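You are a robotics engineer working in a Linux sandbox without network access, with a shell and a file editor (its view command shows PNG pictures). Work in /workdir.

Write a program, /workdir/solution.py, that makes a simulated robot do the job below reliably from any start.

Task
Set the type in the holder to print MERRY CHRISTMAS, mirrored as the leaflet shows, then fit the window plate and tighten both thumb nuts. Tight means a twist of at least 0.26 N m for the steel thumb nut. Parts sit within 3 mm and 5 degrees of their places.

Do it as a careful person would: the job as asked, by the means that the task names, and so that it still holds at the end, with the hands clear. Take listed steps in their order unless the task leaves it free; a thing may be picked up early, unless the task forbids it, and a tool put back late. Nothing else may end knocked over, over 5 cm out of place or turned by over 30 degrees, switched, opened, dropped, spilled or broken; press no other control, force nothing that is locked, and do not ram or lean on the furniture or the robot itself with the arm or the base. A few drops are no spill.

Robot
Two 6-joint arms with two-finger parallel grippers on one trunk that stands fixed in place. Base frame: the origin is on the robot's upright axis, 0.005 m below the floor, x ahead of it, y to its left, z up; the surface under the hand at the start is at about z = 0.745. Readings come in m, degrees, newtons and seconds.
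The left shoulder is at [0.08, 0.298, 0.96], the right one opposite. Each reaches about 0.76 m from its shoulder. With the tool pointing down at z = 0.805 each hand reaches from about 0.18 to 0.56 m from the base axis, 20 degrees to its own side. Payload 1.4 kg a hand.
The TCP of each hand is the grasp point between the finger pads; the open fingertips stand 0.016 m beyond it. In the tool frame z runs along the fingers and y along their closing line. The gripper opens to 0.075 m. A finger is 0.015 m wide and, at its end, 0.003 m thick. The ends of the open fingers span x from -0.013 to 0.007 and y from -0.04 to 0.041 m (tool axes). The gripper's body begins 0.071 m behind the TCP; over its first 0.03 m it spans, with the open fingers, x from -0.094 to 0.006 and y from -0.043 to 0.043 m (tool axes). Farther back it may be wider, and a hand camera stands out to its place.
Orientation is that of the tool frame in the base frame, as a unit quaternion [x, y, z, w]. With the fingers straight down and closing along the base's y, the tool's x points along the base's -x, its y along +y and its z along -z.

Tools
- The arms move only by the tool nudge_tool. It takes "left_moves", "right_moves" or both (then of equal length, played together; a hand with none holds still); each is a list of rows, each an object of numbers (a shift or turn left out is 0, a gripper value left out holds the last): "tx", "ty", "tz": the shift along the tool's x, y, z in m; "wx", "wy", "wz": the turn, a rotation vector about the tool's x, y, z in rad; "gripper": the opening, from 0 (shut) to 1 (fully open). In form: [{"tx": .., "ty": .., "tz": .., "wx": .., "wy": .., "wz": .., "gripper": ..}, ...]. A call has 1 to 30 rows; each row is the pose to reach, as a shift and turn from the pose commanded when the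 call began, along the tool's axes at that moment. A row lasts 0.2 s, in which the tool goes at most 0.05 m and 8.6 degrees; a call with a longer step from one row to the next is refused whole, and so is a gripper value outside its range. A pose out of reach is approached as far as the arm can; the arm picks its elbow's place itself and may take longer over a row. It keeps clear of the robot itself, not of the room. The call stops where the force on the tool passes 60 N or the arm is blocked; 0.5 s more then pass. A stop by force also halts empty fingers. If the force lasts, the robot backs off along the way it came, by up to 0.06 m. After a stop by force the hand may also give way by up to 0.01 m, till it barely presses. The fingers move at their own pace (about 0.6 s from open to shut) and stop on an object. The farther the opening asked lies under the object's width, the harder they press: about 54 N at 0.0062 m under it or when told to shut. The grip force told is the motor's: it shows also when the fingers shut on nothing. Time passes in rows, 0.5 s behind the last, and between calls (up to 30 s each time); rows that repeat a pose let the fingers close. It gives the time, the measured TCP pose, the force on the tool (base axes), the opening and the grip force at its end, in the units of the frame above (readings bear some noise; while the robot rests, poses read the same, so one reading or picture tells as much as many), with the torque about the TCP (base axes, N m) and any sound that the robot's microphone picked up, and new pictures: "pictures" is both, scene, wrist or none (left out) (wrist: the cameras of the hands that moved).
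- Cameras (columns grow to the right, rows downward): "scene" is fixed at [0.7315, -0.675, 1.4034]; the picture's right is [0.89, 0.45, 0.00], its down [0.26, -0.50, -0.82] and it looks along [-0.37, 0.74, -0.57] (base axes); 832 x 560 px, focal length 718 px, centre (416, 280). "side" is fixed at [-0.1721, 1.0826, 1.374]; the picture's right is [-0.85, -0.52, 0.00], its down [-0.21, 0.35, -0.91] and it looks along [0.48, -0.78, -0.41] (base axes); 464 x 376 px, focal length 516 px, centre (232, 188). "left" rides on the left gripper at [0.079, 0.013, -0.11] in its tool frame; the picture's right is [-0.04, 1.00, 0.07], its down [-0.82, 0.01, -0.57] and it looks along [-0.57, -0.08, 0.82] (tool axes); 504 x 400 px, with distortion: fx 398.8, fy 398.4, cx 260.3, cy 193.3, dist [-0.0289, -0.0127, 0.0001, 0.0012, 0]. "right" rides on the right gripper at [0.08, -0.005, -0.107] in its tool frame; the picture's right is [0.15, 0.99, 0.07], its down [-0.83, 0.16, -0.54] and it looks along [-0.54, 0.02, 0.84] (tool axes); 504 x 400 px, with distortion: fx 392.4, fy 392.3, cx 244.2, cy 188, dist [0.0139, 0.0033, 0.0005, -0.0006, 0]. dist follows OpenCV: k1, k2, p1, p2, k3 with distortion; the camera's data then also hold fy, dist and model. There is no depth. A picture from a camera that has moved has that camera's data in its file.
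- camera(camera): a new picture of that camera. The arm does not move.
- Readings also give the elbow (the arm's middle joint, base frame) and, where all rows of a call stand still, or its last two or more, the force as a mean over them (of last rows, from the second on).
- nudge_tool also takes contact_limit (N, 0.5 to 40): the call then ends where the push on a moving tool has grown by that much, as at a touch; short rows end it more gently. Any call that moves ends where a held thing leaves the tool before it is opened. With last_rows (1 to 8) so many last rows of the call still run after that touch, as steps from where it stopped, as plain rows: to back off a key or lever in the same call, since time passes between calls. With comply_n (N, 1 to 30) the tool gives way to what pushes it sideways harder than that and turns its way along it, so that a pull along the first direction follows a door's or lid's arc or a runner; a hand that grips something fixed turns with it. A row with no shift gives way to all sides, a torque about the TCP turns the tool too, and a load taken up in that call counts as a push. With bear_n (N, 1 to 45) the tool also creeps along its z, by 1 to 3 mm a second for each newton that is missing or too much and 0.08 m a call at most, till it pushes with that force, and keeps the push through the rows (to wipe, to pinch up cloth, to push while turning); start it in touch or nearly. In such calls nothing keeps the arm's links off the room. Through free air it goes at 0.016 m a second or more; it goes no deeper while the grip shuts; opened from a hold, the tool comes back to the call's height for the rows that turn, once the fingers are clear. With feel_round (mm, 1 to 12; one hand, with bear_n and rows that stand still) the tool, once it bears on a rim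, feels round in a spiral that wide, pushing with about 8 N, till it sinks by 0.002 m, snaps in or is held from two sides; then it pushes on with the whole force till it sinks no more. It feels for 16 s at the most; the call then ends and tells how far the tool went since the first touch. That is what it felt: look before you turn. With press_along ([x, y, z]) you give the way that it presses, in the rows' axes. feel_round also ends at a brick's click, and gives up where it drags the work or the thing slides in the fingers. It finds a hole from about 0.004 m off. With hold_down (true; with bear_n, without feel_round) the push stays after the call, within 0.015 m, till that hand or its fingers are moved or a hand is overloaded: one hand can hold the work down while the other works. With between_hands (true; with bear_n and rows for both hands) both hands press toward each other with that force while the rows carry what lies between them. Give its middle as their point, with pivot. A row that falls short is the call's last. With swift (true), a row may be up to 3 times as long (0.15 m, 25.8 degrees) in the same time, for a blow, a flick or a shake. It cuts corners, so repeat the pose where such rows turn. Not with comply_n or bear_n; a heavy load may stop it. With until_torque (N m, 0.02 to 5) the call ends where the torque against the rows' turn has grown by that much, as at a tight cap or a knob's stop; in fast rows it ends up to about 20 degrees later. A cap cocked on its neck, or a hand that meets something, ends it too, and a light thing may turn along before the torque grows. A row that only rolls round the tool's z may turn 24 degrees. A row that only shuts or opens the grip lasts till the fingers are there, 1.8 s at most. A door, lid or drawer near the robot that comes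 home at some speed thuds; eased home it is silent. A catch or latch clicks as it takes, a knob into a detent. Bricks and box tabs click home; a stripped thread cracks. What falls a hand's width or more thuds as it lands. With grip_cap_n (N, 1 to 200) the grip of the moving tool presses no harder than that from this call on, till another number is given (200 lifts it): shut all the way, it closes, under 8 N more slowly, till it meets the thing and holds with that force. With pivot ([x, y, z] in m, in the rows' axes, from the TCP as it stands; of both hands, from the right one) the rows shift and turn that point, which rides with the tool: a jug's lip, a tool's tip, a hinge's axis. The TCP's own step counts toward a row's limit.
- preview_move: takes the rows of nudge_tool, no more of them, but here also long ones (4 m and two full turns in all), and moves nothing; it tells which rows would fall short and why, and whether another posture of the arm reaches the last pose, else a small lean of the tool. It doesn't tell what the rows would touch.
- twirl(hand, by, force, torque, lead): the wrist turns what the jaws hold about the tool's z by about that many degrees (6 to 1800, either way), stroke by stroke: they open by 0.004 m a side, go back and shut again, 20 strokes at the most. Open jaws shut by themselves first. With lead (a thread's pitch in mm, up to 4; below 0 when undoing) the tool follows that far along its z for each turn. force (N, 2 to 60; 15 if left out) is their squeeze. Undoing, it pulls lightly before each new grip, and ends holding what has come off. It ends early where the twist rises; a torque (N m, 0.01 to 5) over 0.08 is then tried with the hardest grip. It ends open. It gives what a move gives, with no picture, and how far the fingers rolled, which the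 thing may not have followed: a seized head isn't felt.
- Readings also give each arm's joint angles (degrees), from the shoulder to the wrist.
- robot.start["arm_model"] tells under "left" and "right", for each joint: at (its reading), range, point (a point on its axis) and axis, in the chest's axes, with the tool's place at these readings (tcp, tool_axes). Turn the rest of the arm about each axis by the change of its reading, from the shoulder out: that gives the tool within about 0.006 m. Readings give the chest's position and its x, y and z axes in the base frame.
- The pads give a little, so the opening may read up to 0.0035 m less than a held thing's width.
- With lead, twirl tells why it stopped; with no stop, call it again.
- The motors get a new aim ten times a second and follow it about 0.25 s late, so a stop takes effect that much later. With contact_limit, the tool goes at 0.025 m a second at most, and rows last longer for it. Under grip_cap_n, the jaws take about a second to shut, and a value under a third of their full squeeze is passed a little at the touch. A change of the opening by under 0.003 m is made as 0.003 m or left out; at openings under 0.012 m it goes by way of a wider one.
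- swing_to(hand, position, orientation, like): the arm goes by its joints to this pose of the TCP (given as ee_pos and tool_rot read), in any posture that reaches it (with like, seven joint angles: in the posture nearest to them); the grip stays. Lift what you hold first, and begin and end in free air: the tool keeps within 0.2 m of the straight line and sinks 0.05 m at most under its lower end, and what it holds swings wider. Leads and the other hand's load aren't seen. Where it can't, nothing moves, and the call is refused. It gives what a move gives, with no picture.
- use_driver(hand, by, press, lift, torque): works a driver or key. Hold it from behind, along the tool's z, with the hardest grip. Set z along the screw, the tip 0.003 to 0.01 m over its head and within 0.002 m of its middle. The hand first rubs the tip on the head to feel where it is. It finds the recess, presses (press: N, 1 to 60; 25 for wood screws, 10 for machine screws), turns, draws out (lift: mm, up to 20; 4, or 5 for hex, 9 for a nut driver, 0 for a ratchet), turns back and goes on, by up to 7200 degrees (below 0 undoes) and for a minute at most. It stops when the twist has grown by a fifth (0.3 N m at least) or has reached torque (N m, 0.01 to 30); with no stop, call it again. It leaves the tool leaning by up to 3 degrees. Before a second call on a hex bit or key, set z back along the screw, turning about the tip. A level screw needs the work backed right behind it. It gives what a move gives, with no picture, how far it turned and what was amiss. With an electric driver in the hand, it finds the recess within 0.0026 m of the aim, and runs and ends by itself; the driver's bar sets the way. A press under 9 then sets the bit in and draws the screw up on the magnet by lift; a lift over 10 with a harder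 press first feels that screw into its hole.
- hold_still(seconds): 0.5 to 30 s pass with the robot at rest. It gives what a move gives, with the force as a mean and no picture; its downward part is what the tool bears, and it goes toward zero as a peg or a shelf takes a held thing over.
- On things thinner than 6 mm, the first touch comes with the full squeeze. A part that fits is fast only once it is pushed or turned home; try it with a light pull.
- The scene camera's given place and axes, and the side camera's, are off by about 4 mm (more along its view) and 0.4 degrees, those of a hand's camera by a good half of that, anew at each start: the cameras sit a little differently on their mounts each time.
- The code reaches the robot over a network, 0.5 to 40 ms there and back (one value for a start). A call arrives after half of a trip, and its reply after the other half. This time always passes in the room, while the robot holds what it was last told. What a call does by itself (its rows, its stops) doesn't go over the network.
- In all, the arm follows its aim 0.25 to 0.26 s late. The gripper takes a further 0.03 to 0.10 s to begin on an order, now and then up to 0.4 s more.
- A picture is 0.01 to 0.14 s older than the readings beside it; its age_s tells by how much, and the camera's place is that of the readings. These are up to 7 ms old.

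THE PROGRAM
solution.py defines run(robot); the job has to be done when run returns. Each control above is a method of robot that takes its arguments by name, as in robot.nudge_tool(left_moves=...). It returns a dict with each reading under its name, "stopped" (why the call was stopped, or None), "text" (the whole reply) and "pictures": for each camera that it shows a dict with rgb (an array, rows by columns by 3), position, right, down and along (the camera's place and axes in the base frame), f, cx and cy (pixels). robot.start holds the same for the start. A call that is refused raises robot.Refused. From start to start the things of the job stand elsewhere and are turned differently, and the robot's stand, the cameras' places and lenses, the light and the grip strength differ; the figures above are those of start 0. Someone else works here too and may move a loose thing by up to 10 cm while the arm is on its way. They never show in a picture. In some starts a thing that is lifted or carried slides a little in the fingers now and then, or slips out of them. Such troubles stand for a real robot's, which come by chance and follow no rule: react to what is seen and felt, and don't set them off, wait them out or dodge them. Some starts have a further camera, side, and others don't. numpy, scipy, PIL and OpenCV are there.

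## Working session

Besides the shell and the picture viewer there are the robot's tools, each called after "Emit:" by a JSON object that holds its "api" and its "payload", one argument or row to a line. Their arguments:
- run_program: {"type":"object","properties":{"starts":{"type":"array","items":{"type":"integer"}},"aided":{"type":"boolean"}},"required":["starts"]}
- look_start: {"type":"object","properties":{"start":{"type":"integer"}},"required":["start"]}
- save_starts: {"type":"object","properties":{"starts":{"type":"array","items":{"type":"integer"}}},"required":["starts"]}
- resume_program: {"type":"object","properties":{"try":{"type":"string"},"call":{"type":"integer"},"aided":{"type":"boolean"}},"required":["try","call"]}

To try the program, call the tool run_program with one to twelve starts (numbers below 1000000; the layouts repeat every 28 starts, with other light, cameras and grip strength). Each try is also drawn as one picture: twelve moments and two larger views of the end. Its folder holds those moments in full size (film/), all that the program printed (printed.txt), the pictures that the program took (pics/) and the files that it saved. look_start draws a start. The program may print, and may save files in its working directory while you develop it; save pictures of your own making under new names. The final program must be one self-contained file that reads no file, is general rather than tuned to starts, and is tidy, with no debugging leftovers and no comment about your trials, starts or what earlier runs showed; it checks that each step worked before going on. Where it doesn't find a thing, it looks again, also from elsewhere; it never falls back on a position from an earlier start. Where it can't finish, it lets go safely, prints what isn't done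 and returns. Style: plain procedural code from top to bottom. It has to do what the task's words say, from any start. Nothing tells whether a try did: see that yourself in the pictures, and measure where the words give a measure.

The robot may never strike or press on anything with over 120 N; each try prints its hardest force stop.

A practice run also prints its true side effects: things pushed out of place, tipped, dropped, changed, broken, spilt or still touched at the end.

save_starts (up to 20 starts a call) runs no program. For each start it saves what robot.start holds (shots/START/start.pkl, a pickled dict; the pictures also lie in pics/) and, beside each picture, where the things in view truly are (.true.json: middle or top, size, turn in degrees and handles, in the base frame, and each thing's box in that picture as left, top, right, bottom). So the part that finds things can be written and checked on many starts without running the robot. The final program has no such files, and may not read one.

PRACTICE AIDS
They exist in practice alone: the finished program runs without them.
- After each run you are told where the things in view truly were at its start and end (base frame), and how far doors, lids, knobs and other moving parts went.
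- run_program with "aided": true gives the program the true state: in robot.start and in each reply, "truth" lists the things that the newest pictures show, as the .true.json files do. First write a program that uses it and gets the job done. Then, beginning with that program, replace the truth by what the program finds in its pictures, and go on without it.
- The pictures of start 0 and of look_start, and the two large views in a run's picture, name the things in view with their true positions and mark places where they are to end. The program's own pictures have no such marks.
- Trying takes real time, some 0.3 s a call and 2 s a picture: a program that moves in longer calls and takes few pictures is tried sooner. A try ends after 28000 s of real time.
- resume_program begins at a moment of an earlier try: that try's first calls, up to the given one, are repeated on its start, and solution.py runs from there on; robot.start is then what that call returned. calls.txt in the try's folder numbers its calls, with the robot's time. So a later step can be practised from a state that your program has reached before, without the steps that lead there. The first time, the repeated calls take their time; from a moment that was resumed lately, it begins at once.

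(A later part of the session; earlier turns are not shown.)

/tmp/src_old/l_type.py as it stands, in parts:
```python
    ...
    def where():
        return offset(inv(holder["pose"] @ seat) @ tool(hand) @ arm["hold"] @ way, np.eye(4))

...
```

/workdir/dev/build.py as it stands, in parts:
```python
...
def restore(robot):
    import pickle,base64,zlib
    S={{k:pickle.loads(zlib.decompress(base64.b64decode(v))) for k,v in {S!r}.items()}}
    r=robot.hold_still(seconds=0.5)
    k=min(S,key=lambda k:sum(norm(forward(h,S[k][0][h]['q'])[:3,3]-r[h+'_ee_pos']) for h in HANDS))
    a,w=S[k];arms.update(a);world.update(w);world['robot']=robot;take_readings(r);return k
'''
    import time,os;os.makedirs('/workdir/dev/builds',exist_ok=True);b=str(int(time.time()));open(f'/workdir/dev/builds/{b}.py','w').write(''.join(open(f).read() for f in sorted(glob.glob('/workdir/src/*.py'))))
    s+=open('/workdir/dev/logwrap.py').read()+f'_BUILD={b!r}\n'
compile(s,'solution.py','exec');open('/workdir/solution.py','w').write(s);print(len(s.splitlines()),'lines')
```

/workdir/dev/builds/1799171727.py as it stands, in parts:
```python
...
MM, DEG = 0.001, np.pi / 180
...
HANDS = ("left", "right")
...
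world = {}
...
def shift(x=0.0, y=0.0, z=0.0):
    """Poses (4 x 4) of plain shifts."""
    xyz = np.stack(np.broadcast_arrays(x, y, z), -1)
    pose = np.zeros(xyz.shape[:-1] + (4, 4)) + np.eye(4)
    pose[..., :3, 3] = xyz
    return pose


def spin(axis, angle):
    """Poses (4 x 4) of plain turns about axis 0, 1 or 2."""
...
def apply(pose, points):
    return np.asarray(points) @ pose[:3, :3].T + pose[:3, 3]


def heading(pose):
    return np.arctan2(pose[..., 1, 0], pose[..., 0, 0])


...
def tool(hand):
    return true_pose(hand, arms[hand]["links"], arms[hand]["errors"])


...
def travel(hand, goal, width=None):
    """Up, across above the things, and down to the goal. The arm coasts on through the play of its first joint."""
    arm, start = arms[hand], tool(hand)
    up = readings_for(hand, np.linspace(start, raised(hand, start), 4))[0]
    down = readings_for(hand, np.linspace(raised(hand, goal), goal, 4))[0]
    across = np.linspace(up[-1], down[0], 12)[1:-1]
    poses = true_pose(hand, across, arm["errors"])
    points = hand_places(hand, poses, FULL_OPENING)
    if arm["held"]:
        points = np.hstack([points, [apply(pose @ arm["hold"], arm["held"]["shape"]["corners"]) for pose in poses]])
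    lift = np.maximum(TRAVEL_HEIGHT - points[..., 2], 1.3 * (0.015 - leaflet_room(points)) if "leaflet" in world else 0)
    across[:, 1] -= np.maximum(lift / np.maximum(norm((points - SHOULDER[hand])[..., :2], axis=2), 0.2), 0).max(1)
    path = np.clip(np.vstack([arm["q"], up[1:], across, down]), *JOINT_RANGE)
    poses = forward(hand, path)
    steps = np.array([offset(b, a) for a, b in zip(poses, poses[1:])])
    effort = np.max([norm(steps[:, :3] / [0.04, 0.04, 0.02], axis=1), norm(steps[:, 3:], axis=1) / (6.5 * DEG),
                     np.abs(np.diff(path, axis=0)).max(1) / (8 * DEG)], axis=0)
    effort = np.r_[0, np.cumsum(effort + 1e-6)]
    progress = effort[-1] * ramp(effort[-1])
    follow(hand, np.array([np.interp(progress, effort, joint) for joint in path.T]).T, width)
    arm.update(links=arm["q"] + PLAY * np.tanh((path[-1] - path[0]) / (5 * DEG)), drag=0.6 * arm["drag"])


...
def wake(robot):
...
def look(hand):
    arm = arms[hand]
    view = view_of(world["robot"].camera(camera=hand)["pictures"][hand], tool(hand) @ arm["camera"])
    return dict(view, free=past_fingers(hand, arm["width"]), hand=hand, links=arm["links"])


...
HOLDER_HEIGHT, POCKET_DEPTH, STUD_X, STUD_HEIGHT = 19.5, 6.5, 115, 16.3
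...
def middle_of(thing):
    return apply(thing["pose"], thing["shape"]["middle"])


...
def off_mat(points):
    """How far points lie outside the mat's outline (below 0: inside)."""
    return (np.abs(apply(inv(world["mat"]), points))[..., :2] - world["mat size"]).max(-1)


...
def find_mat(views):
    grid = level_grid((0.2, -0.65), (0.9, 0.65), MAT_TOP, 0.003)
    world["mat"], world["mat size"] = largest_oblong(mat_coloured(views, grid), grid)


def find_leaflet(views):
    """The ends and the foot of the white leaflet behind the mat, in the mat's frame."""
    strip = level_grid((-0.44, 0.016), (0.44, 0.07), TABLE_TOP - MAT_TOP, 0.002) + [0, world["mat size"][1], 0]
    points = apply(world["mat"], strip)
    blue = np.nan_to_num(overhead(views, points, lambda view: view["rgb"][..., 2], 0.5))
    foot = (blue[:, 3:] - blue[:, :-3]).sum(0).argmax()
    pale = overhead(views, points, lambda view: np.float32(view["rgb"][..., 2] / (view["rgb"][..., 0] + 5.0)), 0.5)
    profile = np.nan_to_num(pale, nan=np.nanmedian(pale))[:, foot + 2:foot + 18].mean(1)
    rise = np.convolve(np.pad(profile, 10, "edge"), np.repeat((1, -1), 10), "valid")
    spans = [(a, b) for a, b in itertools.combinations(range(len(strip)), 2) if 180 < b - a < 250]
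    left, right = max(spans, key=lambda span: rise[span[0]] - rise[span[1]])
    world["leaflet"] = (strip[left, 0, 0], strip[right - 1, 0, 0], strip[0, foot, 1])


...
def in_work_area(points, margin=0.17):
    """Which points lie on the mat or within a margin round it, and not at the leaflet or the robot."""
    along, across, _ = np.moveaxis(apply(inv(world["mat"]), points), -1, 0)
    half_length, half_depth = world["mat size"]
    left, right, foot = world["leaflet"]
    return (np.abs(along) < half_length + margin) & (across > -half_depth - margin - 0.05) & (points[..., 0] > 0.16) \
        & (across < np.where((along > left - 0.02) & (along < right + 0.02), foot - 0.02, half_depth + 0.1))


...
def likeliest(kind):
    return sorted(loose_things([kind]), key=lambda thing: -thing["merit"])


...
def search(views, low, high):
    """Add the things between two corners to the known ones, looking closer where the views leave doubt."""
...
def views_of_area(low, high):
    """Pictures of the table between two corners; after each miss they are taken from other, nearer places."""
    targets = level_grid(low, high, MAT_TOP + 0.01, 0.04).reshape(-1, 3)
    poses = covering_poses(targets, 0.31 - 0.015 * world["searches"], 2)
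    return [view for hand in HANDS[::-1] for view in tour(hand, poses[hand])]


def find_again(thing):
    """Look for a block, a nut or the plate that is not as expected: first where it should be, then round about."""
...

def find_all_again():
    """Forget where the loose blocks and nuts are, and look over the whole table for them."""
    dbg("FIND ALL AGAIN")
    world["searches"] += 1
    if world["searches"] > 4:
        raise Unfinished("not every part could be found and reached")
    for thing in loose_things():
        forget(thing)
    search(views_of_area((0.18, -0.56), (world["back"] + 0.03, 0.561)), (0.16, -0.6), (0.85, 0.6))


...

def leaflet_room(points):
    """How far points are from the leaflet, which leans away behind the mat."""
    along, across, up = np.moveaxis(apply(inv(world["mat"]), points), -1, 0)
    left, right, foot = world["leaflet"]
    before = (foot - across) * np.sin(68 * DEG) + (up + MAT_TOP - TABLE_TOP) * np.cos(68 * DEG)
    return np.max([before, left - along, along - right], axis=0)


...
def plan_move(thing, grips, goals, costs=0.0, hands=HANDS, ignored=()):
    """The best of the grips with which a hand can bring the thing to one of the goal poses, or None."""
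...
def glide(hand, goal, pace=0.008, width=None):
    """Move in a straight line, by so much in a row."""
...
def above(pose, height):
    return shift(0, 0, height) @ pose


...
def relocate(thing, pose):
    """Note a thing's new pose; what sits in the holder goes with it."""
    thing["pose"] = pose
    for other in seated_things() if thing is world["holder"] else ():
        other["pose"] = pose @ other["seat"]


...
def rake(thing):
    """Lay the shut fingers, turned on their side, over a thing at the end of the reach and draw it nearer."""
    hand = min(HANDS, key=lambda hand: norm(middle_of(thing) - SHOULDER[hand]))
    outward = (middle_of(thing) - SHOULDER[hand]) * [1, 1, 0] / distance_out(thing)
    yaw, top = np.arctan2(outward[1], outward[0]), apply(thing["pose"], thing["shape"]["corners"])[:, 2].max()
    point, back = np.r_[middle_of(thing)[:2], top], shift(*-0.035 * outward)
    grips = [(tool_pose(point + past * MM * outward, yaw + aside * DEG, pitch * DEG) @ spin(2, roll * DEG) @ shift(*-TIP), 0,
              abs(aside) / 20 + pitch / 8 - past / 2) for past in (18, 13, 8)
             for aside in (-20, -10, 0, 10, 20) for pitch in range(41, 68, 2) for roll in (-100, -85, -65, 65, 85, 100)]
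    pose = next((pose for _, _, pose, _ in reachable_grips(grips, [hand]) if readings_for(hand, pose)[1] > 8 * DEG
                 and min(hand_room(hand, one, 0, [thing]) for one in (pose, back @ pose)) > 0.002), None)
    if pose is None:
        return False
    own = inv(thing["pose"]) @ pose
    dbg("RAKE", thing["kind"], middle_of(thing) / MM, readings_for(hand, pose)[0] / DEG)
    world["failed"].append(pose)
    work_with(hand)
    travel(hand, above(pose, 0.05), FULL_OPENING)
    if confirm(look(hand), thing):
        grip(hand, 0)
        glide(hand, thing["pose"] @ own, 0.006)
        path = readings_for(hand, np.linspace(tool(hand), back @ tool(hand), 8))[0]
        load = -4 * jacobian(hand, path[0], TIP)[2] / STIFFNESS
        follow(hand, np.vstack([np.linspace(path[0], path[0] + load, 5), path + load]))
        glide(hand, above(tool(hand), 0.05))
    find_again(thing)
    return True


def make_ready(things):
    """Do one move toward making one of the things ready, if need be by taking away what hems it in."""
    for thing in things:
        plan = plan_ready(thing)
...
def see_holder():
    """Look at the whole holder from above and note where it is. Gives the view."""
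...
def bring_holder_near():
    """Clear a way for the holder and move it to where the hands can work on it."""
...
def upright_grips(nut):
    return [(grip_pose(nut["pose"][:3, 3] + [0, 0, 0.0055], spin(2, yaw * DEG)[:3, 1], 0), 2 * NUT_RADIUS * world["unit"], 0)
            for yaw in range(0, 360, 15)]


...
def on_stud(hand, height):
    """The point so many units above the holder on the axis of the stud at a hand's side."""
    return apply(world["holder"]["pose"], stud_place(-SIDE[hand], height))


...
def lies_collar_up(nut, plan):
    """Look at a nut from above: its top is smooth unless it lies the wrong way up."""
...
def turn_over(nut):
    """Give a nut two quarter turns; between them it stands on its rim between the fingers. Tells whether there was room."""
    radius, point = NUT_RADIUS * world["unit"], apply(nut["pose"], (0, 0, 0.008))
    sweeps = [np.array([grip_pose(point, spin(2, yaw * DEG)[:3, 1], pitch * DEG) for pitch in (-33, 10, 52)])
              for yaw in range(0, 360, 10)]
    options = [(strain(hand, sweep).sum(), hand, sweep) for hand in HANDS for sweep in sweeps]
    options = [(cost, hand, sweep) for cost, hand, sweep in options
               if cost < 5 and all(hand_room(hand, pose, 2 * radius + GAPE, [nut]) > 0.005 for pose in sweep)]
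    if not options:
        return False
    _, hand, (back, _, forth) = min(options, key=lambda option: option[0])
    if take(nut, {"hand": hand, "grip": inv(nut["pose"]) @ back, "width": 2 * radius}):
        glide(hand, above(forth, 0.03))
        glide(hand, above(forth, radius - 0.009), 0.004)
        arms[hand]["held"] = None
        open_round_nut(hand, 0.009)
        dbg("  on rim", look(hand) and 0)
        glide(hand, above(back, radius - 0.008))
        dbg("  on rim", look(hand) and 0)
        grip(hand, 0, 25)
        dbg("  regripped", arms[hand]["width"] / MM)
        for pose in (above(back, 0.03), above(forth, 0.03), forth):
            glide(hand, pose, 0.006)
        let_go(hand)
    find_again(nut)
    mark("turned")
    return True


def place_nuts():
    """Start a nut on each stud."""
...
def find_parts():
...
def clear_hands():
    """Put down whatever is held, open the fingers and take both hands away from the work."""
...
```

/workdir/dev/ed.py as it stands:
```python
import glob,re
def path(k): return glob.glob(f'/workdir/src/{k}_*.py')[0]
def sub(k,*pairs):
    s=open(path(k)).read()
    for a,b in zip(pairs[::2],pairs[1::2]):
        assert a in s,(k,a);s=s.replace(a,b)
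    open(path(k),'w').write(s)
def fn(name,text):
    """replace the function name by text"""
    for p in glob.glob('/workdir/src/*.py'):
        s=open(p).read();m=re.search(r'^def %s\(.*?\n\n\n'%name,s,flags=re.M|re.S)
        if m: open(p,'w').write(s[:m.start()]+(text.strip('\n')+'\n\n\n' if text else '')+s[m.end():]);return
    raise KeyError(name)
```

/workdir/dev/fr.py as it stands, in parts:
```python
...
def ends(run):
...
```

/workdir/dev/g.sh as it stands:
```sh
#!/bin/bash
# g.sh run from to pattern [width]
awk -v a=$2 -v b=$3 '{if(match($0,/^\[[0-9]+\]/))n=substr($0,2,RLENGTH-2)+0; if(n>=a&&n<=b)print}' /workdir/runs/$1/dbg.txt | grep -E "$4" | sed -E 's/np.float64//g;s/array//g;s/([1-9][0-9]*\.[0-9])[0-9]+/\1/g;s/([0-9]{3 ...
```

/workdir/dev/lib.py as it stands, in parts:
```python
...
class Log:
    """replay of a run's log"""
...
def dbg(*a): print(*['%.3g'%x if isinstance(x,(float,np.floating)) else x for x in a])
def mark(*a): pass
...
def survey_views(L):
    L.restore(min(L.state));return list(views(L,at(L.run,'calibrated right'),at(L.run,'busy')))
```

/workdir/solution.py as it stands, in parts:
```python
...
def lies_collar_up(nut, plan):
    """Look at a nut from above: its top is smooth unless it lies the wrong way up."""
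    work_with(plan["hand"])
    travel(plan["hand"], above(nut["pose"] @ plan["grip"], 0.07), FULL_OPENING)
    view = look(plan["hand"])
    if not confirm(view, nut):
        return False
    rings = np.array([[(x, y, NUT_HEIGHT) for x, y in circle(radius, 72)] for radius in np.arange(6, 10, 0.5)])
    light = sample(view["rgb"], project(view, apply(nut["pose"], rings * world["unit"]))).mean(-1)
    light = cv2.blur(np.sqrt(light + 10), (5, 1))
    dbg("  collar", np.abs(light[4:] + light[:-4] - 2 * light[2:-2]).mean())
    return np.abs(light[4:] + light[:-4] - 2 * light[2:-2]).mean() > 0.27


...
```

```bash
cd /workdir/dev; python - <<'E'
from ed import *
sub('g','''    """The ends and the foot of the white leaflet behind the mat, in the mat's frame."""''','''    """The white leaflet behind the mat: a pose at the middle of its foot, and its half length."""''',
'''    world["leaflet"] = (strip[left, 0, 0], strip[right - 1, 0, 0], strip[0, foot, 1])
''','''    ends = strip[[left, right - 1], foot]
    world["leaflet"], world["leaflet size"] = world["mat"] @ shift(*ends.mean(0)), norm(ends[1] - ends[0]) / 2
''','''    left, right, foot = world["leaflet"]
''','''    aside, past, _ = np.moveaxis(apply(inv(world["leaflet"]), points), -1, 0)
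''','''        & (across < np.where((along > left - 0.02) & (along < right + 0.02), foot - 0.02, half_depth + 0.1))
''','''        & (past < np.where(np.abs(aside) < world["leaflet size"] + 0.02, -0.02, 0.07))
''')
fn('leaflet_room','''
def leaflet_room(points):
    """How far points are from the leaflet, which leans away behind the mat."""
    aside, past, up = np.moveaxis(apply(inv(world["leaflet"]), points), -1, 0)
    return np.maximum(up * np.cos(68 * DEG) - past * np.sin(68 * DEG), np.abs(aside) - world["leaflet size"])
''')
sub('h','''def find_all_again():''','''def see_mat():
    """Look over the whole table and note where the mat is now; what lies on it has gone with it. Gives the views."""
    views = views_of_area((0.18, -0.56), (world["back"] + 0.03, 0.561))
    riders = [(thing, inv(world["mat"]) @ thing["pose"]) for thing in world["things"] if off_mat(middle_of(thing)) < 0]
    find_mat(views)
    dbg("MAT", world["mat"][:3, 3] / MM, heading(world["mat"]) / DEG, world["mat size"] / MM)
    for thing, pose in riders:
        relocate(thing, world["mat"] @ pose)
    return views


def find_all_again():''','''    search(views_of_area((0.18, -0.56), (world["back"] + 0.03, 0.561)), (0.16, -0.6), (0.85, 0.6))''','''    search(see_mat(), (0.16, -0.6), (0.85, 0.6))''')
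sub('k','''        glide(hand, above(tool(hand), 0.05))
    find_again(thing)
''','''        glide(hand, above(tool(hand), 0.05))
        drawn = shift(*-0.02 * outward) @ thing["pose"]
        see_mat()
        see_holder()
        thing["pose"] = drawn
    find_again(thing)
    mark("raked")
''','''over a thing at the end of the reach and draw it nearer."""''','''over a thing at the end of the reach and draw it nearer.

    The mat may slide a little with it."""''')
sub('n','''        dbg("  on rim", look(hand) and 0)
''','')
E
cat > r4.py <<'E'
def run(robot):
    restore(robot)
    if isinstance(world['leaflet'],tuple):
        l,r,f=world['leaflet'];world['leaflet'],world['leaflet size']=world['mat']@shift((l+r)/2,f,-0.008),(r-l)/2
    dbg("MAT", world["mat"][:3, 3] / MM, heading(world["mat"]) / DEG, world["mat size"] / MM)
    place_nuts();clear_hands()
E
python - <<'E'
s=open('lib.py').read()
s=s.replace("arms.update(a);world.update(w)\n","""arms.update(a);world.update(w)
        if isinstance(world.get('leaflet'),tuple):
            l,r,f=world['leaflet'];world['leaflet'],world['leaflet size']=world['mat']@shift((l+r)/2,f,-0.008),(r-l)/2
""")
open('lib.py','w').write(s)
E
cat > x12.py <<'E'
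from lib import *
o=[]
for run in [f'052_start{s}' for s in range(159,169)]+[f'050_start{s}' for s in range(139,149)]:
    L=Log(run);L.restore(min(L.state));o.append(round(((inv(world['mat'])@world['leaflet'])[1,3]-world['mat size'][1])/MM))
print(o)
L=Log('052_start168');V=survey_views(L);print(world['leaflet'][:3,3]/MM,world['leaflet size']);find_leaflet(V);print(world['leaflet'][:3,3]/MM,world['leaflet size'])
E
python x12.py; cd ..; python dev/build.py dev/r4.py state=052_start168:1014
```

```text
[40, 36, 30, 26, 38, 32, 44, 32, 38, 22, 42, 22, 30, 26, 36, 36, 28, 40, 26, 40]
[735.98 121.33 740.  ] 0.20600000000000018
[736.27 119.35 740.  ] 0.20600000000000018
2796 lines
```

Emit:
{"api": "resume_program", "payload": {
  "try": "052_start168",
  "call": 1014,
  "aided": true
}}

```text
start 168: the program ran to its end; ended at 2338 s after 252 calls; force stops 0; side effects: none; picture: runs/055_start168/film.png
truly, at the start (base frame, m): wooden type holder middle [0.527, 0.102, 0.771], turned -88.0 degrees; snowflake type block middle [0.42, -0.08, 0.759], turned -87.0 degrees; letter m type block middle [0.528, 0.399, 0.767], turned -105.0 degrees; letter e type block middle [0.694, 0.362, 0.763], turned -105.0 degrees; letter r type block middle [0.441, 0.468, 0.763], turned -26.0 degrees; letter r type block middle [0.518, -0.101, 0.767], turned 28.0 degrees; letter y type block middle [0.417, 0.232, 0.767], turned 169.0 degrees; snowflake type block middle [0.449, 0.024, 0.767], turned -116.0 degrees; letter c type block middle [0.59, -0.167, 0.767], turned -131.0 degrees; letter h type block middle [0.491, -0.065, 0.767], turned -107.0 degrees; letter r type block middle [0.427, 0.077, 0.767], turned 3.0 degrees; letter i type block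 middle [0.362, 0.049, 0.759], turned 135.0 degrees; letter s type block middle [0.321, 0.115, 0.759], turned 134.0 degrees; letter t type block middle [0.383, -0.128, 0.759], turned -110.0 degrees; letter m type block middle [0.357, 0.361, 0.759], turned -171.0 degrees; letter a type block middle [0.678, -0.041, 0.767], turned 6.0 degrees
truly, at the end (base frame, m): wooden type holder middle [0.354, -0.002, 0.763], turned -86.0 degrees; snowflake type block middle [0.377, -0.052, 0.771], turned 94.0 degrees; letter m type block middle [0.376, -0.035, 0.771], turned -86.0 degrees; letter e type block middle [0.375, -0.019, 0.771], turned -86.0 degrees; letter r type block middle [0.373, 0.017, 0.771], turned -86.0 degrees; letter r type block middle [0.374, 0.0, 0.771], turned -86.0 degrees; letter y type block middle [0.372, 0.033, 0.771], turned -86.0 degrees; snowflake type block middle [0.371, 0.05, 0.771], turned -87.0 degrees; letter c type block middle [0.338, -0.071, 0.771], turned -87.0 degrees; letter h type block middle [0.337, -0.055, 0.771], turned -86.0 degrees; letter r type block middle [0.336, -0.038, 0.771], turned -86.0 degrees; letter i type block middle [0.335, -0.022, 0.771], turned 93.0 degrees; letter s type block middle [0.334, -0.005, 0.771], turned -86.0 degrees; letter t type block middle [0.333, 0.014, 0.771], turned -87.0 degrees; letter m type block middle [0.332, 0.031, 0.771], turned -86.0 degrees; letter a type block middle [0.331, 0.047, 0.771], turned -86.0 degrees
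real 350 cpu 14 MB 266
```

```bash
cd /workdir/dev; sh g.sh 055_start168 0 800 "MARK|MAT|RAKE|TAKE|inspected|FIND|centre|gripped|confirm nut|collar" 150
```

```text
[1] MAT [561 126 748] -81.8 [345 149]
[1] RAKE nut [756 -84.2 745] [15.7 81.1 -42.8 -106 -6.2 -71.3]
[3] confirm nut 0.46 [0.66 0.47 0.68 -0.02 0.01 0.01]
[78] MAT [548 123 748] -83.7 [345 149]
[88] inspected [737 -89.6 760] ('nut', None, (0.68), ([742, -111 , 745]), (1.1))
[88] MARK raked
[88] TAKE nut None [742 -111 745] right 3.5 to [400 -220 740] lean 54
[90] confirm nut 0.64 [0.5 -0.02 1.4 0. 0.02 -0.]
[98] centre 0.35 -0.28
[100] gripped 0 25
[109] inspected [742 -111 760] ('nut', None, (0.73), ([740, -110, 746]), (0.78))
[109] MARK shunted
[109] RAKE nut [740 -110 746] [19.6 79.5 -44.7 -91.5 -1.7 94.9]
[111] confirm nut 0.60 [2.2 -2.8 -1.2 0.01 0. 0.]
[186] MAT [533 121 748] -86.3 [345 151]
[195] inspected [723 -118 760] ('nut', None, (0.73), ([702, -123, 749]), (17.1))
[195] MARK raked
[195] TAKE nut None [702 -123 749] right 3.2 to [418 -399 743] lean 46
[197] confirm nut 0.27 [0.64 -3.2 0.44 -0.01 -0. 0.]
[204] inspected [702 -123 760] ('nut', None, (0.67), ([702, -124, 749]), (17.1))
[204] MARK shunted
[204] TAKE nut None [702 -124 749] right 3.5 to [398 -279 743] lean 46
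[206] confirm nut 0.38 [0.16 0.1 0.2 -0.02 0.04 0.01]
[212] centre 0.57 -1.2
[214] gripped 24.1 25
[221] confirm nut 0.65 [2.0 -0.21 3.3 -0.01 0.06 0.]
[221] MARK shunted
[223] confirm nut 0.66 [2.9 1.2 1.3 -0. 0. -0.]
[223] collar 0.04
[223] TAKE nut None [403 -278 750] right 0.00 to [356 -114 774] lean 0.00
[225] confirm nut 0.62 [-0.19 -1.2 -0.34 -0. 0.01 -0.]
[233] gripped 24.1 25
[250] MARK nut
```

```bash
cd /workdir; cat > dev/r5.py <<'E'
def run(robot):
    wake(robot);find_parts();bring_holder_near();m0=world['mat'].copy()
    done=0;o=[]
    def plan_of(nut):
        yaws = spin(2, np.arange(0, 360, 30) * DEG)
        P=[plan_move(nut, upright_grips(nut), shift(*on_stud(hand, STUD_HEIGHT)) @ yaws, 0, [hand], [world['holder']]) for hand in HANDS if nut["pose"][2, 2] > 0.995]
        return min((p for p in P if p and p['cost']<1.5),key=lambda p:p['cost'],default=None)
    for count in range(16):
        nuts=likeliest('nut')[:2]
        far=[n for n in nuts if not plan_of(n)]
        if far or len(nuts)<2:
            if not make_ready(far): find_all_again()
            continue
        nut=(max if done<2 else min)(nuts,key=lambda n:n['pose'][1,3])
        o.append(int(lies_collar_up(nut,plan_of(nut))))
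        if turn_over(nut): done+=1
        else: o.append('noroom');make_ready([nut])
        if done==4: break
    o.append([int(lies_collar_up(n,plan_of(n))) for n in likeliest('nut')[:2] if plan_of(n)])
    clear_hands();print(o,'mat',round(norm((world['mat']-m0)[:3,3])/MM))
E
python dev/build.py dev/r5.py
```

```text
2803 lines
```

Emit:
{"api": "run_program", "payload": {
  "starts": [146,142,84,111,90,118,132,160],
  "aided": true
}}

```text
start 146: the program ran to its end; ended at 954 s after 460 calls; force stops 0; side effects: none; picture: runs/056_start146/film.png
truly, at the start (base frame, m): wooden type holder middle [0.537, -0.063, 0.766], turned -85.0 degrees; snowflake type block middle [0.347, -0.131, 0.754], turned 81.0 degrees; letter m type block middle [0.332, -0.066, 0.754], turned -136.0 degrees; letter e type block middle [0.555, 0.148, 0.762], turned -178.0 degrees; letter r type block middle [0.423, -0.058, 0.762], turned 123.0 degrees; letter r type block middle [0.431, 0.088, 0.762], turned -180.0 degrees; letter y type block middle [0.281, -0.241, 0.754], turned -29.0 degrees; snowflake type block middle [0.409, 0.234, 0.753], turned 163.0 degrees; letter c type block middle [0.478, 0.203, 0.762], turned -21.0 degrees; letter h type block middle [0.605, 0.23, 0.762], turned 78.0 degrees; letter r type block middle [0.591, -0.378, 0.762], turned 53.0 degrees; letter i type block middle [0.392, -0.254, 0.762], turned -74.0 degrees; letter s type block middle [0.459, -0.289, 0.762], turned 72.0 degrees; letter t type block middle [0.291, -0.146, 0.754], turned -88.0 degrees; letter m type block middle [0.418, -0.123, 0.762], turned 90.0 degrees; letter a type block middle [0.436, 0.008, 0.762], turned 110.0 degrees
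truly, at the end (base frame, m): wooden type holder middle [0.337, -0.002, 0.759], turned -93.0 degrees; snowflake type block middle [0.405, -0.421, 0.754], turned -20.0 degrees; letter m type block middle [0.324, -0.502, 0.754], turned 140.0 degrees; letter e type block middle [0.555, 0.148, 0.762], turned -178.0 degrees; letter r type block middle [0.325, -0.342, 0.754], turned 140.0 degrees; letter r type block middle [0.325, 0.26, 0.754], turned -39.0 degrees; letter y type block middle [0.281, -0.241, 0.754], turned -29.0 degrees; snowflake type block middle [0.408, 0.234, 0.753], turned 164.0 degrees; letter c type block middle [0.478, 0.203, 0.762], turned -21.0 degrees; letter h type block middle [0.605, 0.23, 0.762], turned 78.0 degrees; letter r type block middle [0.591, -0.378, 0.762], turned 53.0 degrees; letter i type block middle [0.392, -0.254, 0.762], turned -74.0 degrees; letter s type block middle [0.459, -0.289, 0.762], turned 72.0 degrees; letter t type block middle [0.382, 0.419, 0.754], turned 20.0 degrees; letter m type block middle [0.285, -0.421, 0.754], turned 120.0 degrees; letter a type block middle [0.324, 0.36, 0.754], turned 40.0 degrees
[0, 1, 0, 'noroom', 0, 1, [0, 0]] mat 0
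real 839 cpu 42 MB 266

start 142: the program ran to its end; ended at 954 s after 462 calls; force stops 0; side effects: none; picture: runs/056_start142/film.png
truly, at the start (base frame, m): wooden type holder middle [0.534, 0.074, 0.774], turned -94.0 degrees; snowflake type block middle [0.378, 0.43, 0.762], turned 29.0 degrees; letter m type block middle [0.332, -0.057, 0.762], turned -74.0 degrees; letter e type block middle [0.703, 0.274, 0.755], turned 17.0 degrees; letter r type block middle [0.581, 0.386, 0.769], turned 2.0 degrees; letter r type block middle [0.623, -0.065, 0.769], turned 177.0 degrees; letter y type block middle [0.345, 0.128, 0.762], turned -128.0 degrees; snowflake type block middle [0.344, 0.252, 0.755], turned -126.0 degrees; letter c type block middle [0.45, 0.046, 0.769], turned -168.0 degrees; letter h type block middle [0.337, -0.192, 0.762], turned 52.0 degrees; letter r type block middle [0.373, 0.03, 0.762], turned 76.0 degrees; letter i type block middle [0.362, -0.126, 0.762], turned -155.0 degrees; letter s type block middle [0.363, 0.22, 0.765], turned 90.0 degrees; letter t type block middle [0.567, -0.265, 0.755], turned -74.0 degrees; letter m type block middle [0.313, 0.309, 0.762], turned -30.0 degrees; letter a type block middle [0.42, 0.125, 0.769], turned 173.0 degrees
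truly, at the end (base frame, m): wooden type holder middle [0.366, -0.001, 0.766], turned -78.0 degrees; snowflake type block middle [0.378, 0.43, 0.762], turned 29.0 degrees; letter m type block middle [0.308, 0.401, 0.762], turned 60.0 degrees; letter e type block middle [0.703, 0.274, 0.755], turned 17.0 degrees; letter r type block middle [0.58, 0.386, 0.769], turned 2.0 degrees; letter r type block middle [0.623, -0.065, 0.769], turned 177.0 degrees; letter y type block middle [0.4, -0.261, 0.762], turned 180.0 degrees; snowflake type block middle [0.344, 0.252, 0.755], turned -126.0 degrees; letter c type block middle [0.4, -0.379, 0.762], turned 159.0 degrees; letter h type block middle [0.337, -0.192, 0.762], turned 52.0 degrees; letter r type block middle [0.327, 0.501, 0.762], turned 60.0 degrees; letter i type block middle [0.46, -0.321, 0.762], turned -41.0 degrees; letter s type block middle [0.362, 0.22, 0.765], turned 91.0 degrees; letter t type block middle [0.567, -0.265, 0.755], turned -74.0 degrees; letter m type block middle [0.313, 0.309, 0.762], turned -30.0 degrees; letter a type block middle [0.407, 0.32, 0.769], turned -20.0 degrees
[0, 'noroom', 0, 1, 0, 'noroom', 0, 1, [0, 0]] mat 0
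real 872 cpu 44 MB 269

start 84: the program ran to its end; ended at 1268 s after 619 calls; force stops 0; side effects: none; picture: runs/056_start84/film.png
truly, at the start (base frame, m): wooden type holder middle [0.527, 0.102, 0.771], turned -88.0 degrees; snowflake type block middle [0.42, -0.08, 0.759], turned -87.0 degrees; letter m type block middle [0.528, 0.399, 0.767], turned -105.0 degrees; letter e type block middle [0.722, 0.351, 0.756], turned -107.0 degrees; letter r type block middle [0.44, 0.469, 0.763], turned -25.0 degrees; letter r type block middle [0.518, -0.101, 0.767], turned 28.0 degrees; letter y type block middle [0.417, 0.232, 0.767], turned 169.0 degrees; snowflake type block middle [0.449, 0.024, 0.767], turned -116.0 degrees; letter c type block middle [0.59, -0.167, 0.767], turned -131.0 degrees; letter h type block middle [0.491, -0.065, 0.767], turned -107.0 degrees; letter r type block middle [0.427, 0.077, 0.767], turned 3.0 degrees; letter i type block middle [0.362, 0.049, 0.759], turned 135.0 degrees; letter s type block middle [0.321, 0.115, 0.759], turned 134.0 degrees; letter t type block middle [0.383, -0.128, 0.759], turned -110.0 degrees; letter m type block middle [0.357, 0.361, 0.759], turned -171.0 degrees; letter a type block middle [0.678, -0.041, 0.767], turned 6.0 degrees
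truly, at the end (base frame, m): wooden type holder middle [0.368, 0.0, 0.763], turned -82.0 degrees; snowflake type block middle [0.463, -0.321, 0.759], turned -179.0 degrees; letter m type block middle [0.528, 0.399, 0.767], turned -105.0 degrees; letter e type block middle [0.722, 0.351, 0.756], turned -107.0 degrees; letter r type block middle [0.44, 0.469, 0.763], turned -25.0 degrees; letter r type block middle [0.518, -0.101, 0.767], turned 28.0 degrees; letter y type block middle [0.417, 0.232, 0.767], turned 169.0 degrees; snowflake type block middle [0.323, 0.501, 0.759], turned -120.0 degrees; letter c type block middle [0.59, -0.167, 0.767], turned -131.0 degrees; letter h type block middle [0.364, -0.2, 0.759], turned -160.0 degrees; letter r type block middle [0.444, 0.32, 0.767], turned 0.0 degrees; letter i type block middle [0.385, -0.301, 0.759], turned 159.0 degrees; letter s type block middle [0.324, -0.362, 0.759], turned 140.0 degrees; letter t type block middle [0.383, -0.421, 0.759], turned 160.0 degrees; letter m type block middle [0.357, 0.361, 0.759], turned -171.0 degrees; letter a type block middle [0.678, -0.041, 0.767], turned 6.0 degrees
A nut slipped out of the left hand
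[0, 'noroom', 0, 'noroom', 0, 'noroom', 0, 'noroom', 0, 'noroom', 0, 'noroom', 0, 'noroom', 0, 'noroom', 0, 1, 0, 1, [0, 0]] mat 0
real 1056 cpu 57 MB 253

start 111: the program ran to its end; ended at 1070 s after 579 calls; force stops 0; side effects: none; picture: runs/056_start111/film.png
truly, at the start (base frame, m): wooden type holder middle [0.495, 0.003, 0.759], turned -93.0 degrees; snowflake type block middle [0.297, 0.107, 0.747], turned 123.0 degrees; letter m type block middle [0.398, 0.048, 0.754], turned 64.0 degrees; letter e type block middle [0.392, -0.296, 0.754], turned -88.0 degrees; letter r type block middle [0.403, -0.243, 0.754], turned 104.0 degrees; letter r type block middle [0.307, 0.049, 0.747], turned 19.0 degrees; letter y type block middle [0.317, -0.116, 0.747], turned -63.0 degrees; snowflake type block middle [0.422, 0.014, 0.754], turned 102.0 degrees; letter c type block middle [0.402, 0.187, 0.754], turned 114.0 degrees; letter h type block middle [0.562, -0.3, 0.754], turned -171.0 degrees; letter r type block middle [0.251, 0.037, 0.747], turned -28.0 degrees; letter i type block middle [0.211, -0.083, 0.747], turned -152.0 degrees; letter s type block middle [0.469, 0.178, 0.754], turned 139.0 degrees; letter t type block middle [0.592, 0.316, 0.754], turned 89.0 degrees; letter m type block middle [0.576, 0.158, 0.754], turned 88.0 degrees; letter a type block middle [0.403, 0.102, 0.754], turned -96.0 degrees
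truly, at the end (base frame, m): wooden type holder middle [0.42, 0.0, 0.759], turned -92.0 degrees; snowflake type block middle [0.297, 0.107, 0.747], turned 123.0 degrees; letter m type block middle [0.364, 0.501, 0.747], turned 60.0 degrees; letter e type block middle [0.391, -0.296, 0.754], turned -88.0 degrees; letter r type block middle [0.403, -0.243, 0.754], turned 104.0 degrees; letter r type block middle [0.307, 0.049, 0.747], turned 19.0 degrees; letter y type block middle [0.317, -0.116, 0.747], turned -63.0 degrees; snowflake type block middle [0.431, -0.442, 0.747], turned -21.0 degrees; letter c type block middle [0.402, 0.187, 0.754], turned 114.0 degrees; letter h type block middle [0.561, -0.3, 0.754], turned -171.0 degrees; letter r type block middle [0.251, 0.037, 0.747], turned -28.0 degrees; letter i type block middle [0.211, -0.083, 0.747], turned -152.0 degrees; letter s type block middle [0.469, 0.178, 0.754], turned 139.0 degrees; letter t type block middle [0.592, 0.316, 0.754], turned 89.0 degrees; letter m type block middle [0.576, 0.158, 0.754], turned 88.0 degrees; letter a type block middle [0.286, -0.043, 0.747], turned -120.0 degrees
[0, 'noroom', 0, 'noroom', 0, 1, 'noroom', 1, 'noroom', 1, 'noroom', 1, 'noroom', 1, 'noroom', 1, 'noroom', 1, 'noroom', 1, 'noroom', 1, 'noroom', 1, 'noroom', 1, 'noroom', 1, 'noroom', [1, 0]] mat 0
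real 915 cpu 47 MB 266

start 90: the program ran to its end; ended at 1053 s after 490 calls; force stops 0; side effects: none; picture: runs/056_start90/film.png
truly, at the start (base frame, m): wooden type holder middle [0.537, -0.063, 0.766], turned -85.0 degrees; snowflake type block middle [0.347, -0.131, 0.754], turned 81.0 degrees; letter m type block middle [0.332, -0.066, 0.754], turned -136.0 degrees; letter e type block middle [0.555, 0.148, 0.762], turned -178.0 degrees; letter r type block middle [0.423, -0.058, 0.762], turned 123.0 degrees; letter r type block middle [0.431, 0.088, 0.762], turned -180.0 degrees; letter y type block middle [0.281, -0.241, 0.754], turned -29.0 degrees; snowflake type block middle [0.404, 0.239, 0.754], turned 158.0 degrees; letter c type block middle [0.478, 0.203, 0.762], turned -21.0 degrees; letter h type block middle [0.605, 0.23, 0.762], turned 78.0 degrees; letter r type block middle [0.591, -0.378, 0.762], turned 53.0 degrees; letter i type block middle [0.392, -0.254, 0.762], turned -74.0 degrees; letter s type block middle [0.459, -0.289, 0.762], turned 72.0 degrees; letter t type block middle [0.291, -0.146, 0.754], turned -88.0 degrees; letter m type block middle [0.418, -0.123, 0.762], turned 90.0 degrees; letter a type block middle [0.436, 0.008, 0.762], turned 110.0 degrees
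truly, at the end (base frame, m): wooden type holder middle [0.336, -0.006, 0.759], turned -94.0 degrees; snowflake type block middle [0.32, -0.363, 0.754], turned 140.0 degrees; letter m type block middle [0.422, -0.423, 0.754], turned 160.0 degrees; letter e type block middle [0.555, 0.148, 0.762], turned -178.0 degrees; letter r type block middle [0.281, -0.443, 0.754], turned 120.0 degrees; letter r type block middle [0.323, 0.221, 0.754], turned -39.0 degrees; letter y type block middle [0.281, -0.241, 0.754], turned -29.0 degrees; snowflake type block middle [0.404, 0.239, 0.754], turned 158.0 degrees; letter c type block middle [0.478, 0.203, 0.762], turned -21.0 degrees; letter h type block middle [0.605, 0.23, 0.762], turned 78.0 degrees; letter r type block middle [0.591, -0.378, 0.762], turned 53.0 degrees; letter i type block middle [0.392, -0.254, 0.762], turned -74.0 degrees; letter s type block middle [0.459, -0.289, 0.762], turned 72.0 degrees; letter t type block middle [0.423, 0.42, 0.754], turned 19.0 degrees; letter m type block middle [0.34, -0.502, 0.754], turned 120.0 degrees; letter a type block middle [0.324, 0.402, 0.754], turned 40.0 degrees
[0, 'noroom', 0, 1, 0, 'noroom', 0, 1, [0, 0]] mat 0
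real 893 cpu 44 MB 256

start 118: the program ran to its end; ended at 1014 s after 477 calls; force stops 0; side effects: none; picture: runs/056_start118/film.png
truly, at the start (base frame, m): wooden type holder middle [0.537, -0.063, 0.766], turned -85.0 degrees; snowflake type block middle [0.347, -0.131, 0.754], turned 81.0 degrees; letter m type block middle [0.332, -0.066, 0.754], turned -136.0 degrees; letter e type block middle [0.555, 0.148, 0.762], turned -178.0 degrees; letter r type block middle [0.423, -0.058, 0.762], turned 123.0 degrees; letter r type block middle [0.431, 0.088, 0.762], turned -180.0 degrees; letter y type block middle [0.281, -0.241, 0.754], turned -29.0 degrees; snowflake type block middle [0.412, 0.237, 0.753], turned 176.0 degrees; letter c type block middle [0.478, 0.203, 0.762], turned -21.0 degrees; letter h type block middle [0.605, 0.23, 0.762], turned 78.0 degrees; letter r type block middle [0.591, -0.378, 0.762], turned 53.0 degrees; letter i type block middle [0.392, -0.254, 0.762], turned -74.0 degrees; letter s type block middle [0.459, -0.289, 0.762], turned 72.0 degrees; letter t type block middle [0.291, -0.146, 0.754], turned -88.0 degrees; letter m type block middle [0.418, -0.123, 0.762], turned 90.0 degrees; letter a type block middle [0.436, 0.008, 0.762], turned 110.0 degrees
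truly, at the end (base frame, m): wooden type holder middle [0.336, -0.002, 0.759], turned -94.0 degrees; snowflake type block middle [0.404, -0.423, 0.754], turned -20.0 degrees; letter m type block middle [0.342, -0.501, 0.754], turned 140.0 degrees; letter e type block middle [0.555, 0.148, 0.762], turned -178.0 degrees; letter r type block middle [0.282, -0.442, 0.754], turned 120.0 degrees; letter r type block middle [0.324, 0.22, 0.754], turned -39.0 degrees; letter y type block middle [0.281, -0.241, 0.754], turned -29.0 degrees; snowflake type block middle [0.411, 0.237, 0.753], turned 176.0 degrees; letter c type block middle [0.478, 0.203, 0.762], turned -21.0 degrees; letter h type block middle [0.605, 0.23, 0.762], turned 78.0 degrees; letter r type block middle [0.591, -0.378, 0.762], turned 53.0 degrees; letter i type block middle [0.392, -0.254, 0.762], turned -74.0 degrees; letter s type block middle [0.459, -0.289, 0.762], turned 72.0 degrees; letter t type block middle [0.384, 0.441, 0.754], turned 20.0 degrees; letter m type block middle [0.322, -0.362, 0.754], turned 140.0 degrees; letter a type block middle [0.283, 0.439, 0.754], turned 60.0 degrees
[0, 1, 0, 'noroom', 0, 1, [0, 0]] mat 0
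real 864 cpu 46 MB 249

start 132: the program ran to its end; ended at 1074 s after 529 calls; force stops 0; side effects: none; picture: runs/056_start132/film.png
truly, at the start (base frame, m): wooden type holder middle [0.566, -0.152, 0.77], turned -98.0 degrees; snowflake type block middle [0.417, 0.021, 0.752], turned -1.0 degrees; letter m type block middle [0.417, -0.267, 0.761], turned -119.0 degrees; letter e type block middle [0.672, 0.092, 0.766], turned -110.0 degrees; letter r type block middle [0.36, 0.149, 0.758], turned 80.0 degrees; letter r type block middle [0.399, -0.491, 0.758], turned -139.0 degrees; letter y type block middle [0.535, -0.338, 0.766], turned -153.0 degrees; snowflake type block middle [0.44, 0.152, 0.758], turned -95.0 degrees; letter c type block middle [0.462, -0.095, 0.766], turned 103.0 degrees; letter h type block middle [0.479, -0.389, 0.766], turned 5.0 degrees; letter r type block middle [0.534, 0.163, 0.766], turned 158.0 degrees; letter i type block middle [0.349, -0.143, 0.758], turned 148.0 degrees; letter s type block middle [0.394, -0.038, 0.758], turned 163.0 degrees; letter t type block middle [0.392, -0.203, 0.758], turned 23.0 degrees; letter m type block middle [0.657, -0.426, 0.766], turned -169.0 degrees; letter a type block middle [0.745, 0.128, 0.766], turned 34.0 degrees
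truly, at the end (base frame, m): wooden type holder middle [0.383, 0.002, 0.762], turned -93.0 degrees; snowflake type block middle [0.302, 0.184, 0.758], turned -120.0 degrees; letter m type block middle [0.417, -0.267, 0.761], turned -118.0 degrees; letter e type block middle [0.67, 0.093, 0.766], turned -111.0 degrees; letter r type block middle [0.321, 0.362, 0.758], turned 40.0 degrees; letter r type block middle [0.399, -0.491, 0.758], turned -139.0 degrees; letter y type block middle [0.535, -0.338, 0.766], turned -153.0 degrees; snowflake type block middle [0.44, 0.152, 0.758], turned -95.0 degrees; letter c type block middle [0.284, -0.44, 0.758], turned 120.0 degrees; letter h type block middle [0.479, -0.389, 0.766], turned 5.0 degrees; letter r type block middle [0.534, 0.163, 0.766], turned 158.0 degrees; letter i type block middle [0.322, -0.322, 0.758], turned 140.0 degrees; letter s type block middle [0.363, -0.399, 0.758], turned 160.0 degrees; letter t type block middle [0.283, -0.197, 0.758], turned -60.0 degrees; letter m type block middle [0.657, -0.426, 0.766], turned -169.0 degrees; letter a type block middle [0.745, 0.128, 0.766], turned 34.0 degrees
[0, 1, 0, 1, [0, 0]] mat 1
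real 907 cpu 43 MB 292

start 160: the program ran to its end; ended at 1146 s after 548 calls; force stops 0; side effects: none; picture: runs/056_start160/film.png
truly, at the start (base frame, m): wooden type holder middle [0.566, -0.152, 0.77], turned -98.0 degrees; snowflake type block middle [0.418, 0.001, 0.752], turned -49.0 degrees; letter m type block middle [0.389, -0.255, 0.754], turned -115.0 degrees; letter e type block middle [0.672, 0.092, 0.766], turned -110.0 degrees; letter r type block middle [0.36, 0.149, 0.758], turned 80.0 degrees; letter r type block middle [0.399, -0.491, 0.758], turned -139.0 degrees; letter y type block middle [0.535, -0.338, 0.766], turned -153.0 degrees; snowflake type block middle [0.44, 0.152, 0.758], turned -95.0 degrees; letter c type block middle [0.462, -0.095, 0.766], turned 103.0 degrees; letter h type block middle [0.479, -0.389, 0.766], turned 5.0 degrees; letter r type block middle [0.534, 0.163, 0.766], turned 158.0 degrees; letter i type block middle [0.349, -0.143, 0.758], turned 148.0 degrees; letter s type block middle [0.394, -0.038, 0.758], turned 163.0 degrees; letter t type block middle [0.392, -0.203, 0.758], turned 23.0 degrees; letter m type block middle [0.657, -0.426, 0.766], turned -169.0 degrees; letter a type block middle [0.745, 0.128, 0.766], turned 34.0 degrees
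truly, at the end (base frame, m): wooden type holder middle [0.383, 0.001, 0.762], turned -94.0 degrees; snowflake type block middle [0.299, -0.337, 0.758], turned 121.0 degrees; letter m type block middle [0.389, -0.255, 0.754], turned -115.0 degrees; letter e type block middle [0.653, 0.099, 0.766], turned -116.0 degrees; letter r type block middle [0.327, 0.364, 0.758], turned 40.0 degrees; letter r type block middle [0.399, -0.491, 0.758], turned -139.0 degrees; letter y type block middle [0.535, -0.338, 0.766], turned -153.0 degrees; snowflake type block middle [0.44, 0.152, 0.758], turned -95.0 degrees; letter c type block middle [0.282, -0.439, 0.758], turned 121.0 degrees; letter h type block middle [0.479, -0.389, 0.766], turned 5.0 degrees; letter r type block middle [0.534, 0.163, 0.766], turned 158.0 degrees; letter i type block middle [0.301, -0.199, 0.758], turned -120.0 degrees; letter s type block middle [0.38, -0.341, 0.758], turned 180.0 degrees; letter t type block middle [0.361, 0.204, 0.758], turned 18.0 degrees; letter m type block middle [0.657, -0.426, 0.766], turned -169.0 degrees; letter a type block middle [0.745, 0.128, 0.766], turned 34.0 degrees
[0, 1, 0, 1, [0, 0]] mat 1
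real 944 cpu 44 MB 294
```

```bash
cd /workdir/dev; for r in ../runs/056_*; do echo $(basename $r) $(grep -E "collar|regripped|RAKE|FIND ALL|STOPPED" $r/dbg.txt | awk '{print $2,$3}' | sed 's/collar //;s/regripped /w/' | tr '\n' ' '); done
```

```text
056_start111 0.0351 0.0331 0.0379 w26.2 0.755 0.854 1.03 0.871 0.724 0.79 0.64 0.706 1 0.961 0.674 1.05 1 0.0235
056_start118 0.0496 w25.4 0.53 w25.6 0.0451 0.0592 w25.2 0.598 w25.6 0.0722 0.0419
056_start132 RAKE nut 0.0457 w24 0.567 w24 0.056 w23.7 0.518 w24 0.0443 0.0386
056_start142 0.0488 0.056 w26.7 0.516 w27.4 0.0376 0.0407 w27.1 0.584 w27.1 0.0425 0.0524
056_start146 0.0422 w25.3 0.316 w25.5 0.0447 0.039 w25.3 0.663 w25.5 0.036 0.0372
056_start160 RAKE nut 0.0455 w24 0.568 w24 0.0623 w23.8 0.429 w24 0.0479 0.034
056_start84 0.0652 0.048 0.0564 0.0554 0.0555 0.0557 0.0506 0.0475 STOPPED stopped 0.051 w24.2 0.593 w24.4 0.067 w23.9 0.598 w24.4 0.0471 0.0495
056_start90 0.0565 0.05 w25.5 0.43 w25.5 0.0508 0.0495 w25.2 0.718 w25.5 0.0493 0.0453
```

```bash
cd /workdir/dev; python - <<'E'
from ed import *
sub('n','.mean() > 0.27','.mean() > 0.19')
E
cd ..; python dev/build.py final; python dev/names.py; grep -n "dbg\|mark(\|open(\|pickle\|truth" solution.py; awk 'length>130' solution.py | wc -l; python -m py_compile solution.py; grep -n "^def lies_collar_up" solution.py; sed -n '/^def lies_collar_up/,/^def open_round_nut/p' solution.py; cp solution.py dev/builds/final_b.py
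```

```text
2692 lines
unused globals: ['run']
long lines: 0
0
2462:def lies_collar_up(nut, plan):
def lies_collar_up(nut, plan):
    """Look at a nut from above: its top is smooth unless it lies the wrong way up."""
    work_with(plan["hand"])
    travel(plan["hand"], above(nut["pose"] @ plan["grip"], 0.07), FULL_OPENING)
    view = look(plan["hand"])
    if not confirm(view, nut):
        return False
    rings = np.array([[(x, y, NUT_HEIGHT) for x, y in circle(radius, 72)] for radius in np.arange(6, 10, 0.5)])
    light = sample(view["rgb"], project(view, apply(nut["pose"], rings * world["unit"]))).mean(-1)
    light = cv2.blur(np.sqrt(light + 10), (5, 1))
    return np.abs(light[4:] + light[:-4] - 2 * light[2:-2]).mean() > 0.19


def turn_over(nut):
    """Give a nut two quarter turns; between them it stands on its rim between the fingers. Tells whether there was room."""
    radius, point = NUT_RADIUS * world["unit"], apply(nut["pose"], (0, 0, 0.008))
    sweeps = [np.array([grip_pose(point, spin(2, yaw * DEG)[:3, 1], pitch * DEG) for pitch in (-33, 10, 52)])
              for yaw in range(0, 360, 10)]
    options = [(strain(hand, sweep).sum(), hand, sweep) for hand in HANDS for sweep in sweeps]
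    options = [(cost, hand, sweep) for cost, hand, sweep in options
               if cost < 5 and all(hand_room(hand, pose, 2 * radius + GAPE, [nut]) > 0.005 for pose in sweep)]
    if not options:
        return False
    _, hand, (back, _, forth) = min(options, key=lambda option: option[0])
    if take(nut, {"hand": hand, "grip": inv(nut["pose"]) @ back, "width": 2 * radius}):
        glide(hand, above(forth, 0.03))
        glide(hand, above(forth, radius - 0.009), 0.004)
        arms[hand]["held"] = None
        open_round_nut(hand, 0.009)
        glide(hand, above(back, radius - 0.008))
        grip(hand, 0, 25)
        for pose in (above(back, 0.03), above(forth, 0.03), forth):
            glide(hand, pose, 0.006)
        let_go(hand)
    find_again(nut)
    return True


def place_nuts():
    """Start a nut on each stud."""
    holder = world["holder"]
    for count in range(24):
        hands, nuts = [hand for hand in HANDS if not nut_of(hand)], likeliest("nut")
        if not hands:
            return
        bring_holder_near()
        yaws = spin(2, np.arange(0, 360, 30) * DEG)
        plans = [(plan_move(nut, upright_grips(nut), shift(*on_stud(hand, STUD_HEIGHT)) @ yaws, 0, [hand], [holder]), nut)
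                 for hand in hands for nut in nuts if nut["pose"][2, 2] > 0.995]
        plan, nut = min((one for one in plans if one[0]), key=lambda one: one[0]["cost"], default=(None, None))
        if not plan or plan["cost"] > 1 + count / 6:
            if not make_ready(nuts):
                find_all_again()
        elif count < 16 and lies_collar_up(nut, plan):
            if not turn_over(nut):
                make_ready([nut])
        else:
            hand = plan["hand"]
            known = take(nut, plan) and start_nut(hand) or set_aside(hand)
            see_holder()
            if not known:
                find_again(nut)
            if "seat" not in world["plate"]:
                inspect_plate()
                fit_plate()
    raise Unfinished("the thumb nuts did not go on")


def open_round_nut(hand, gape=GAPE):
```

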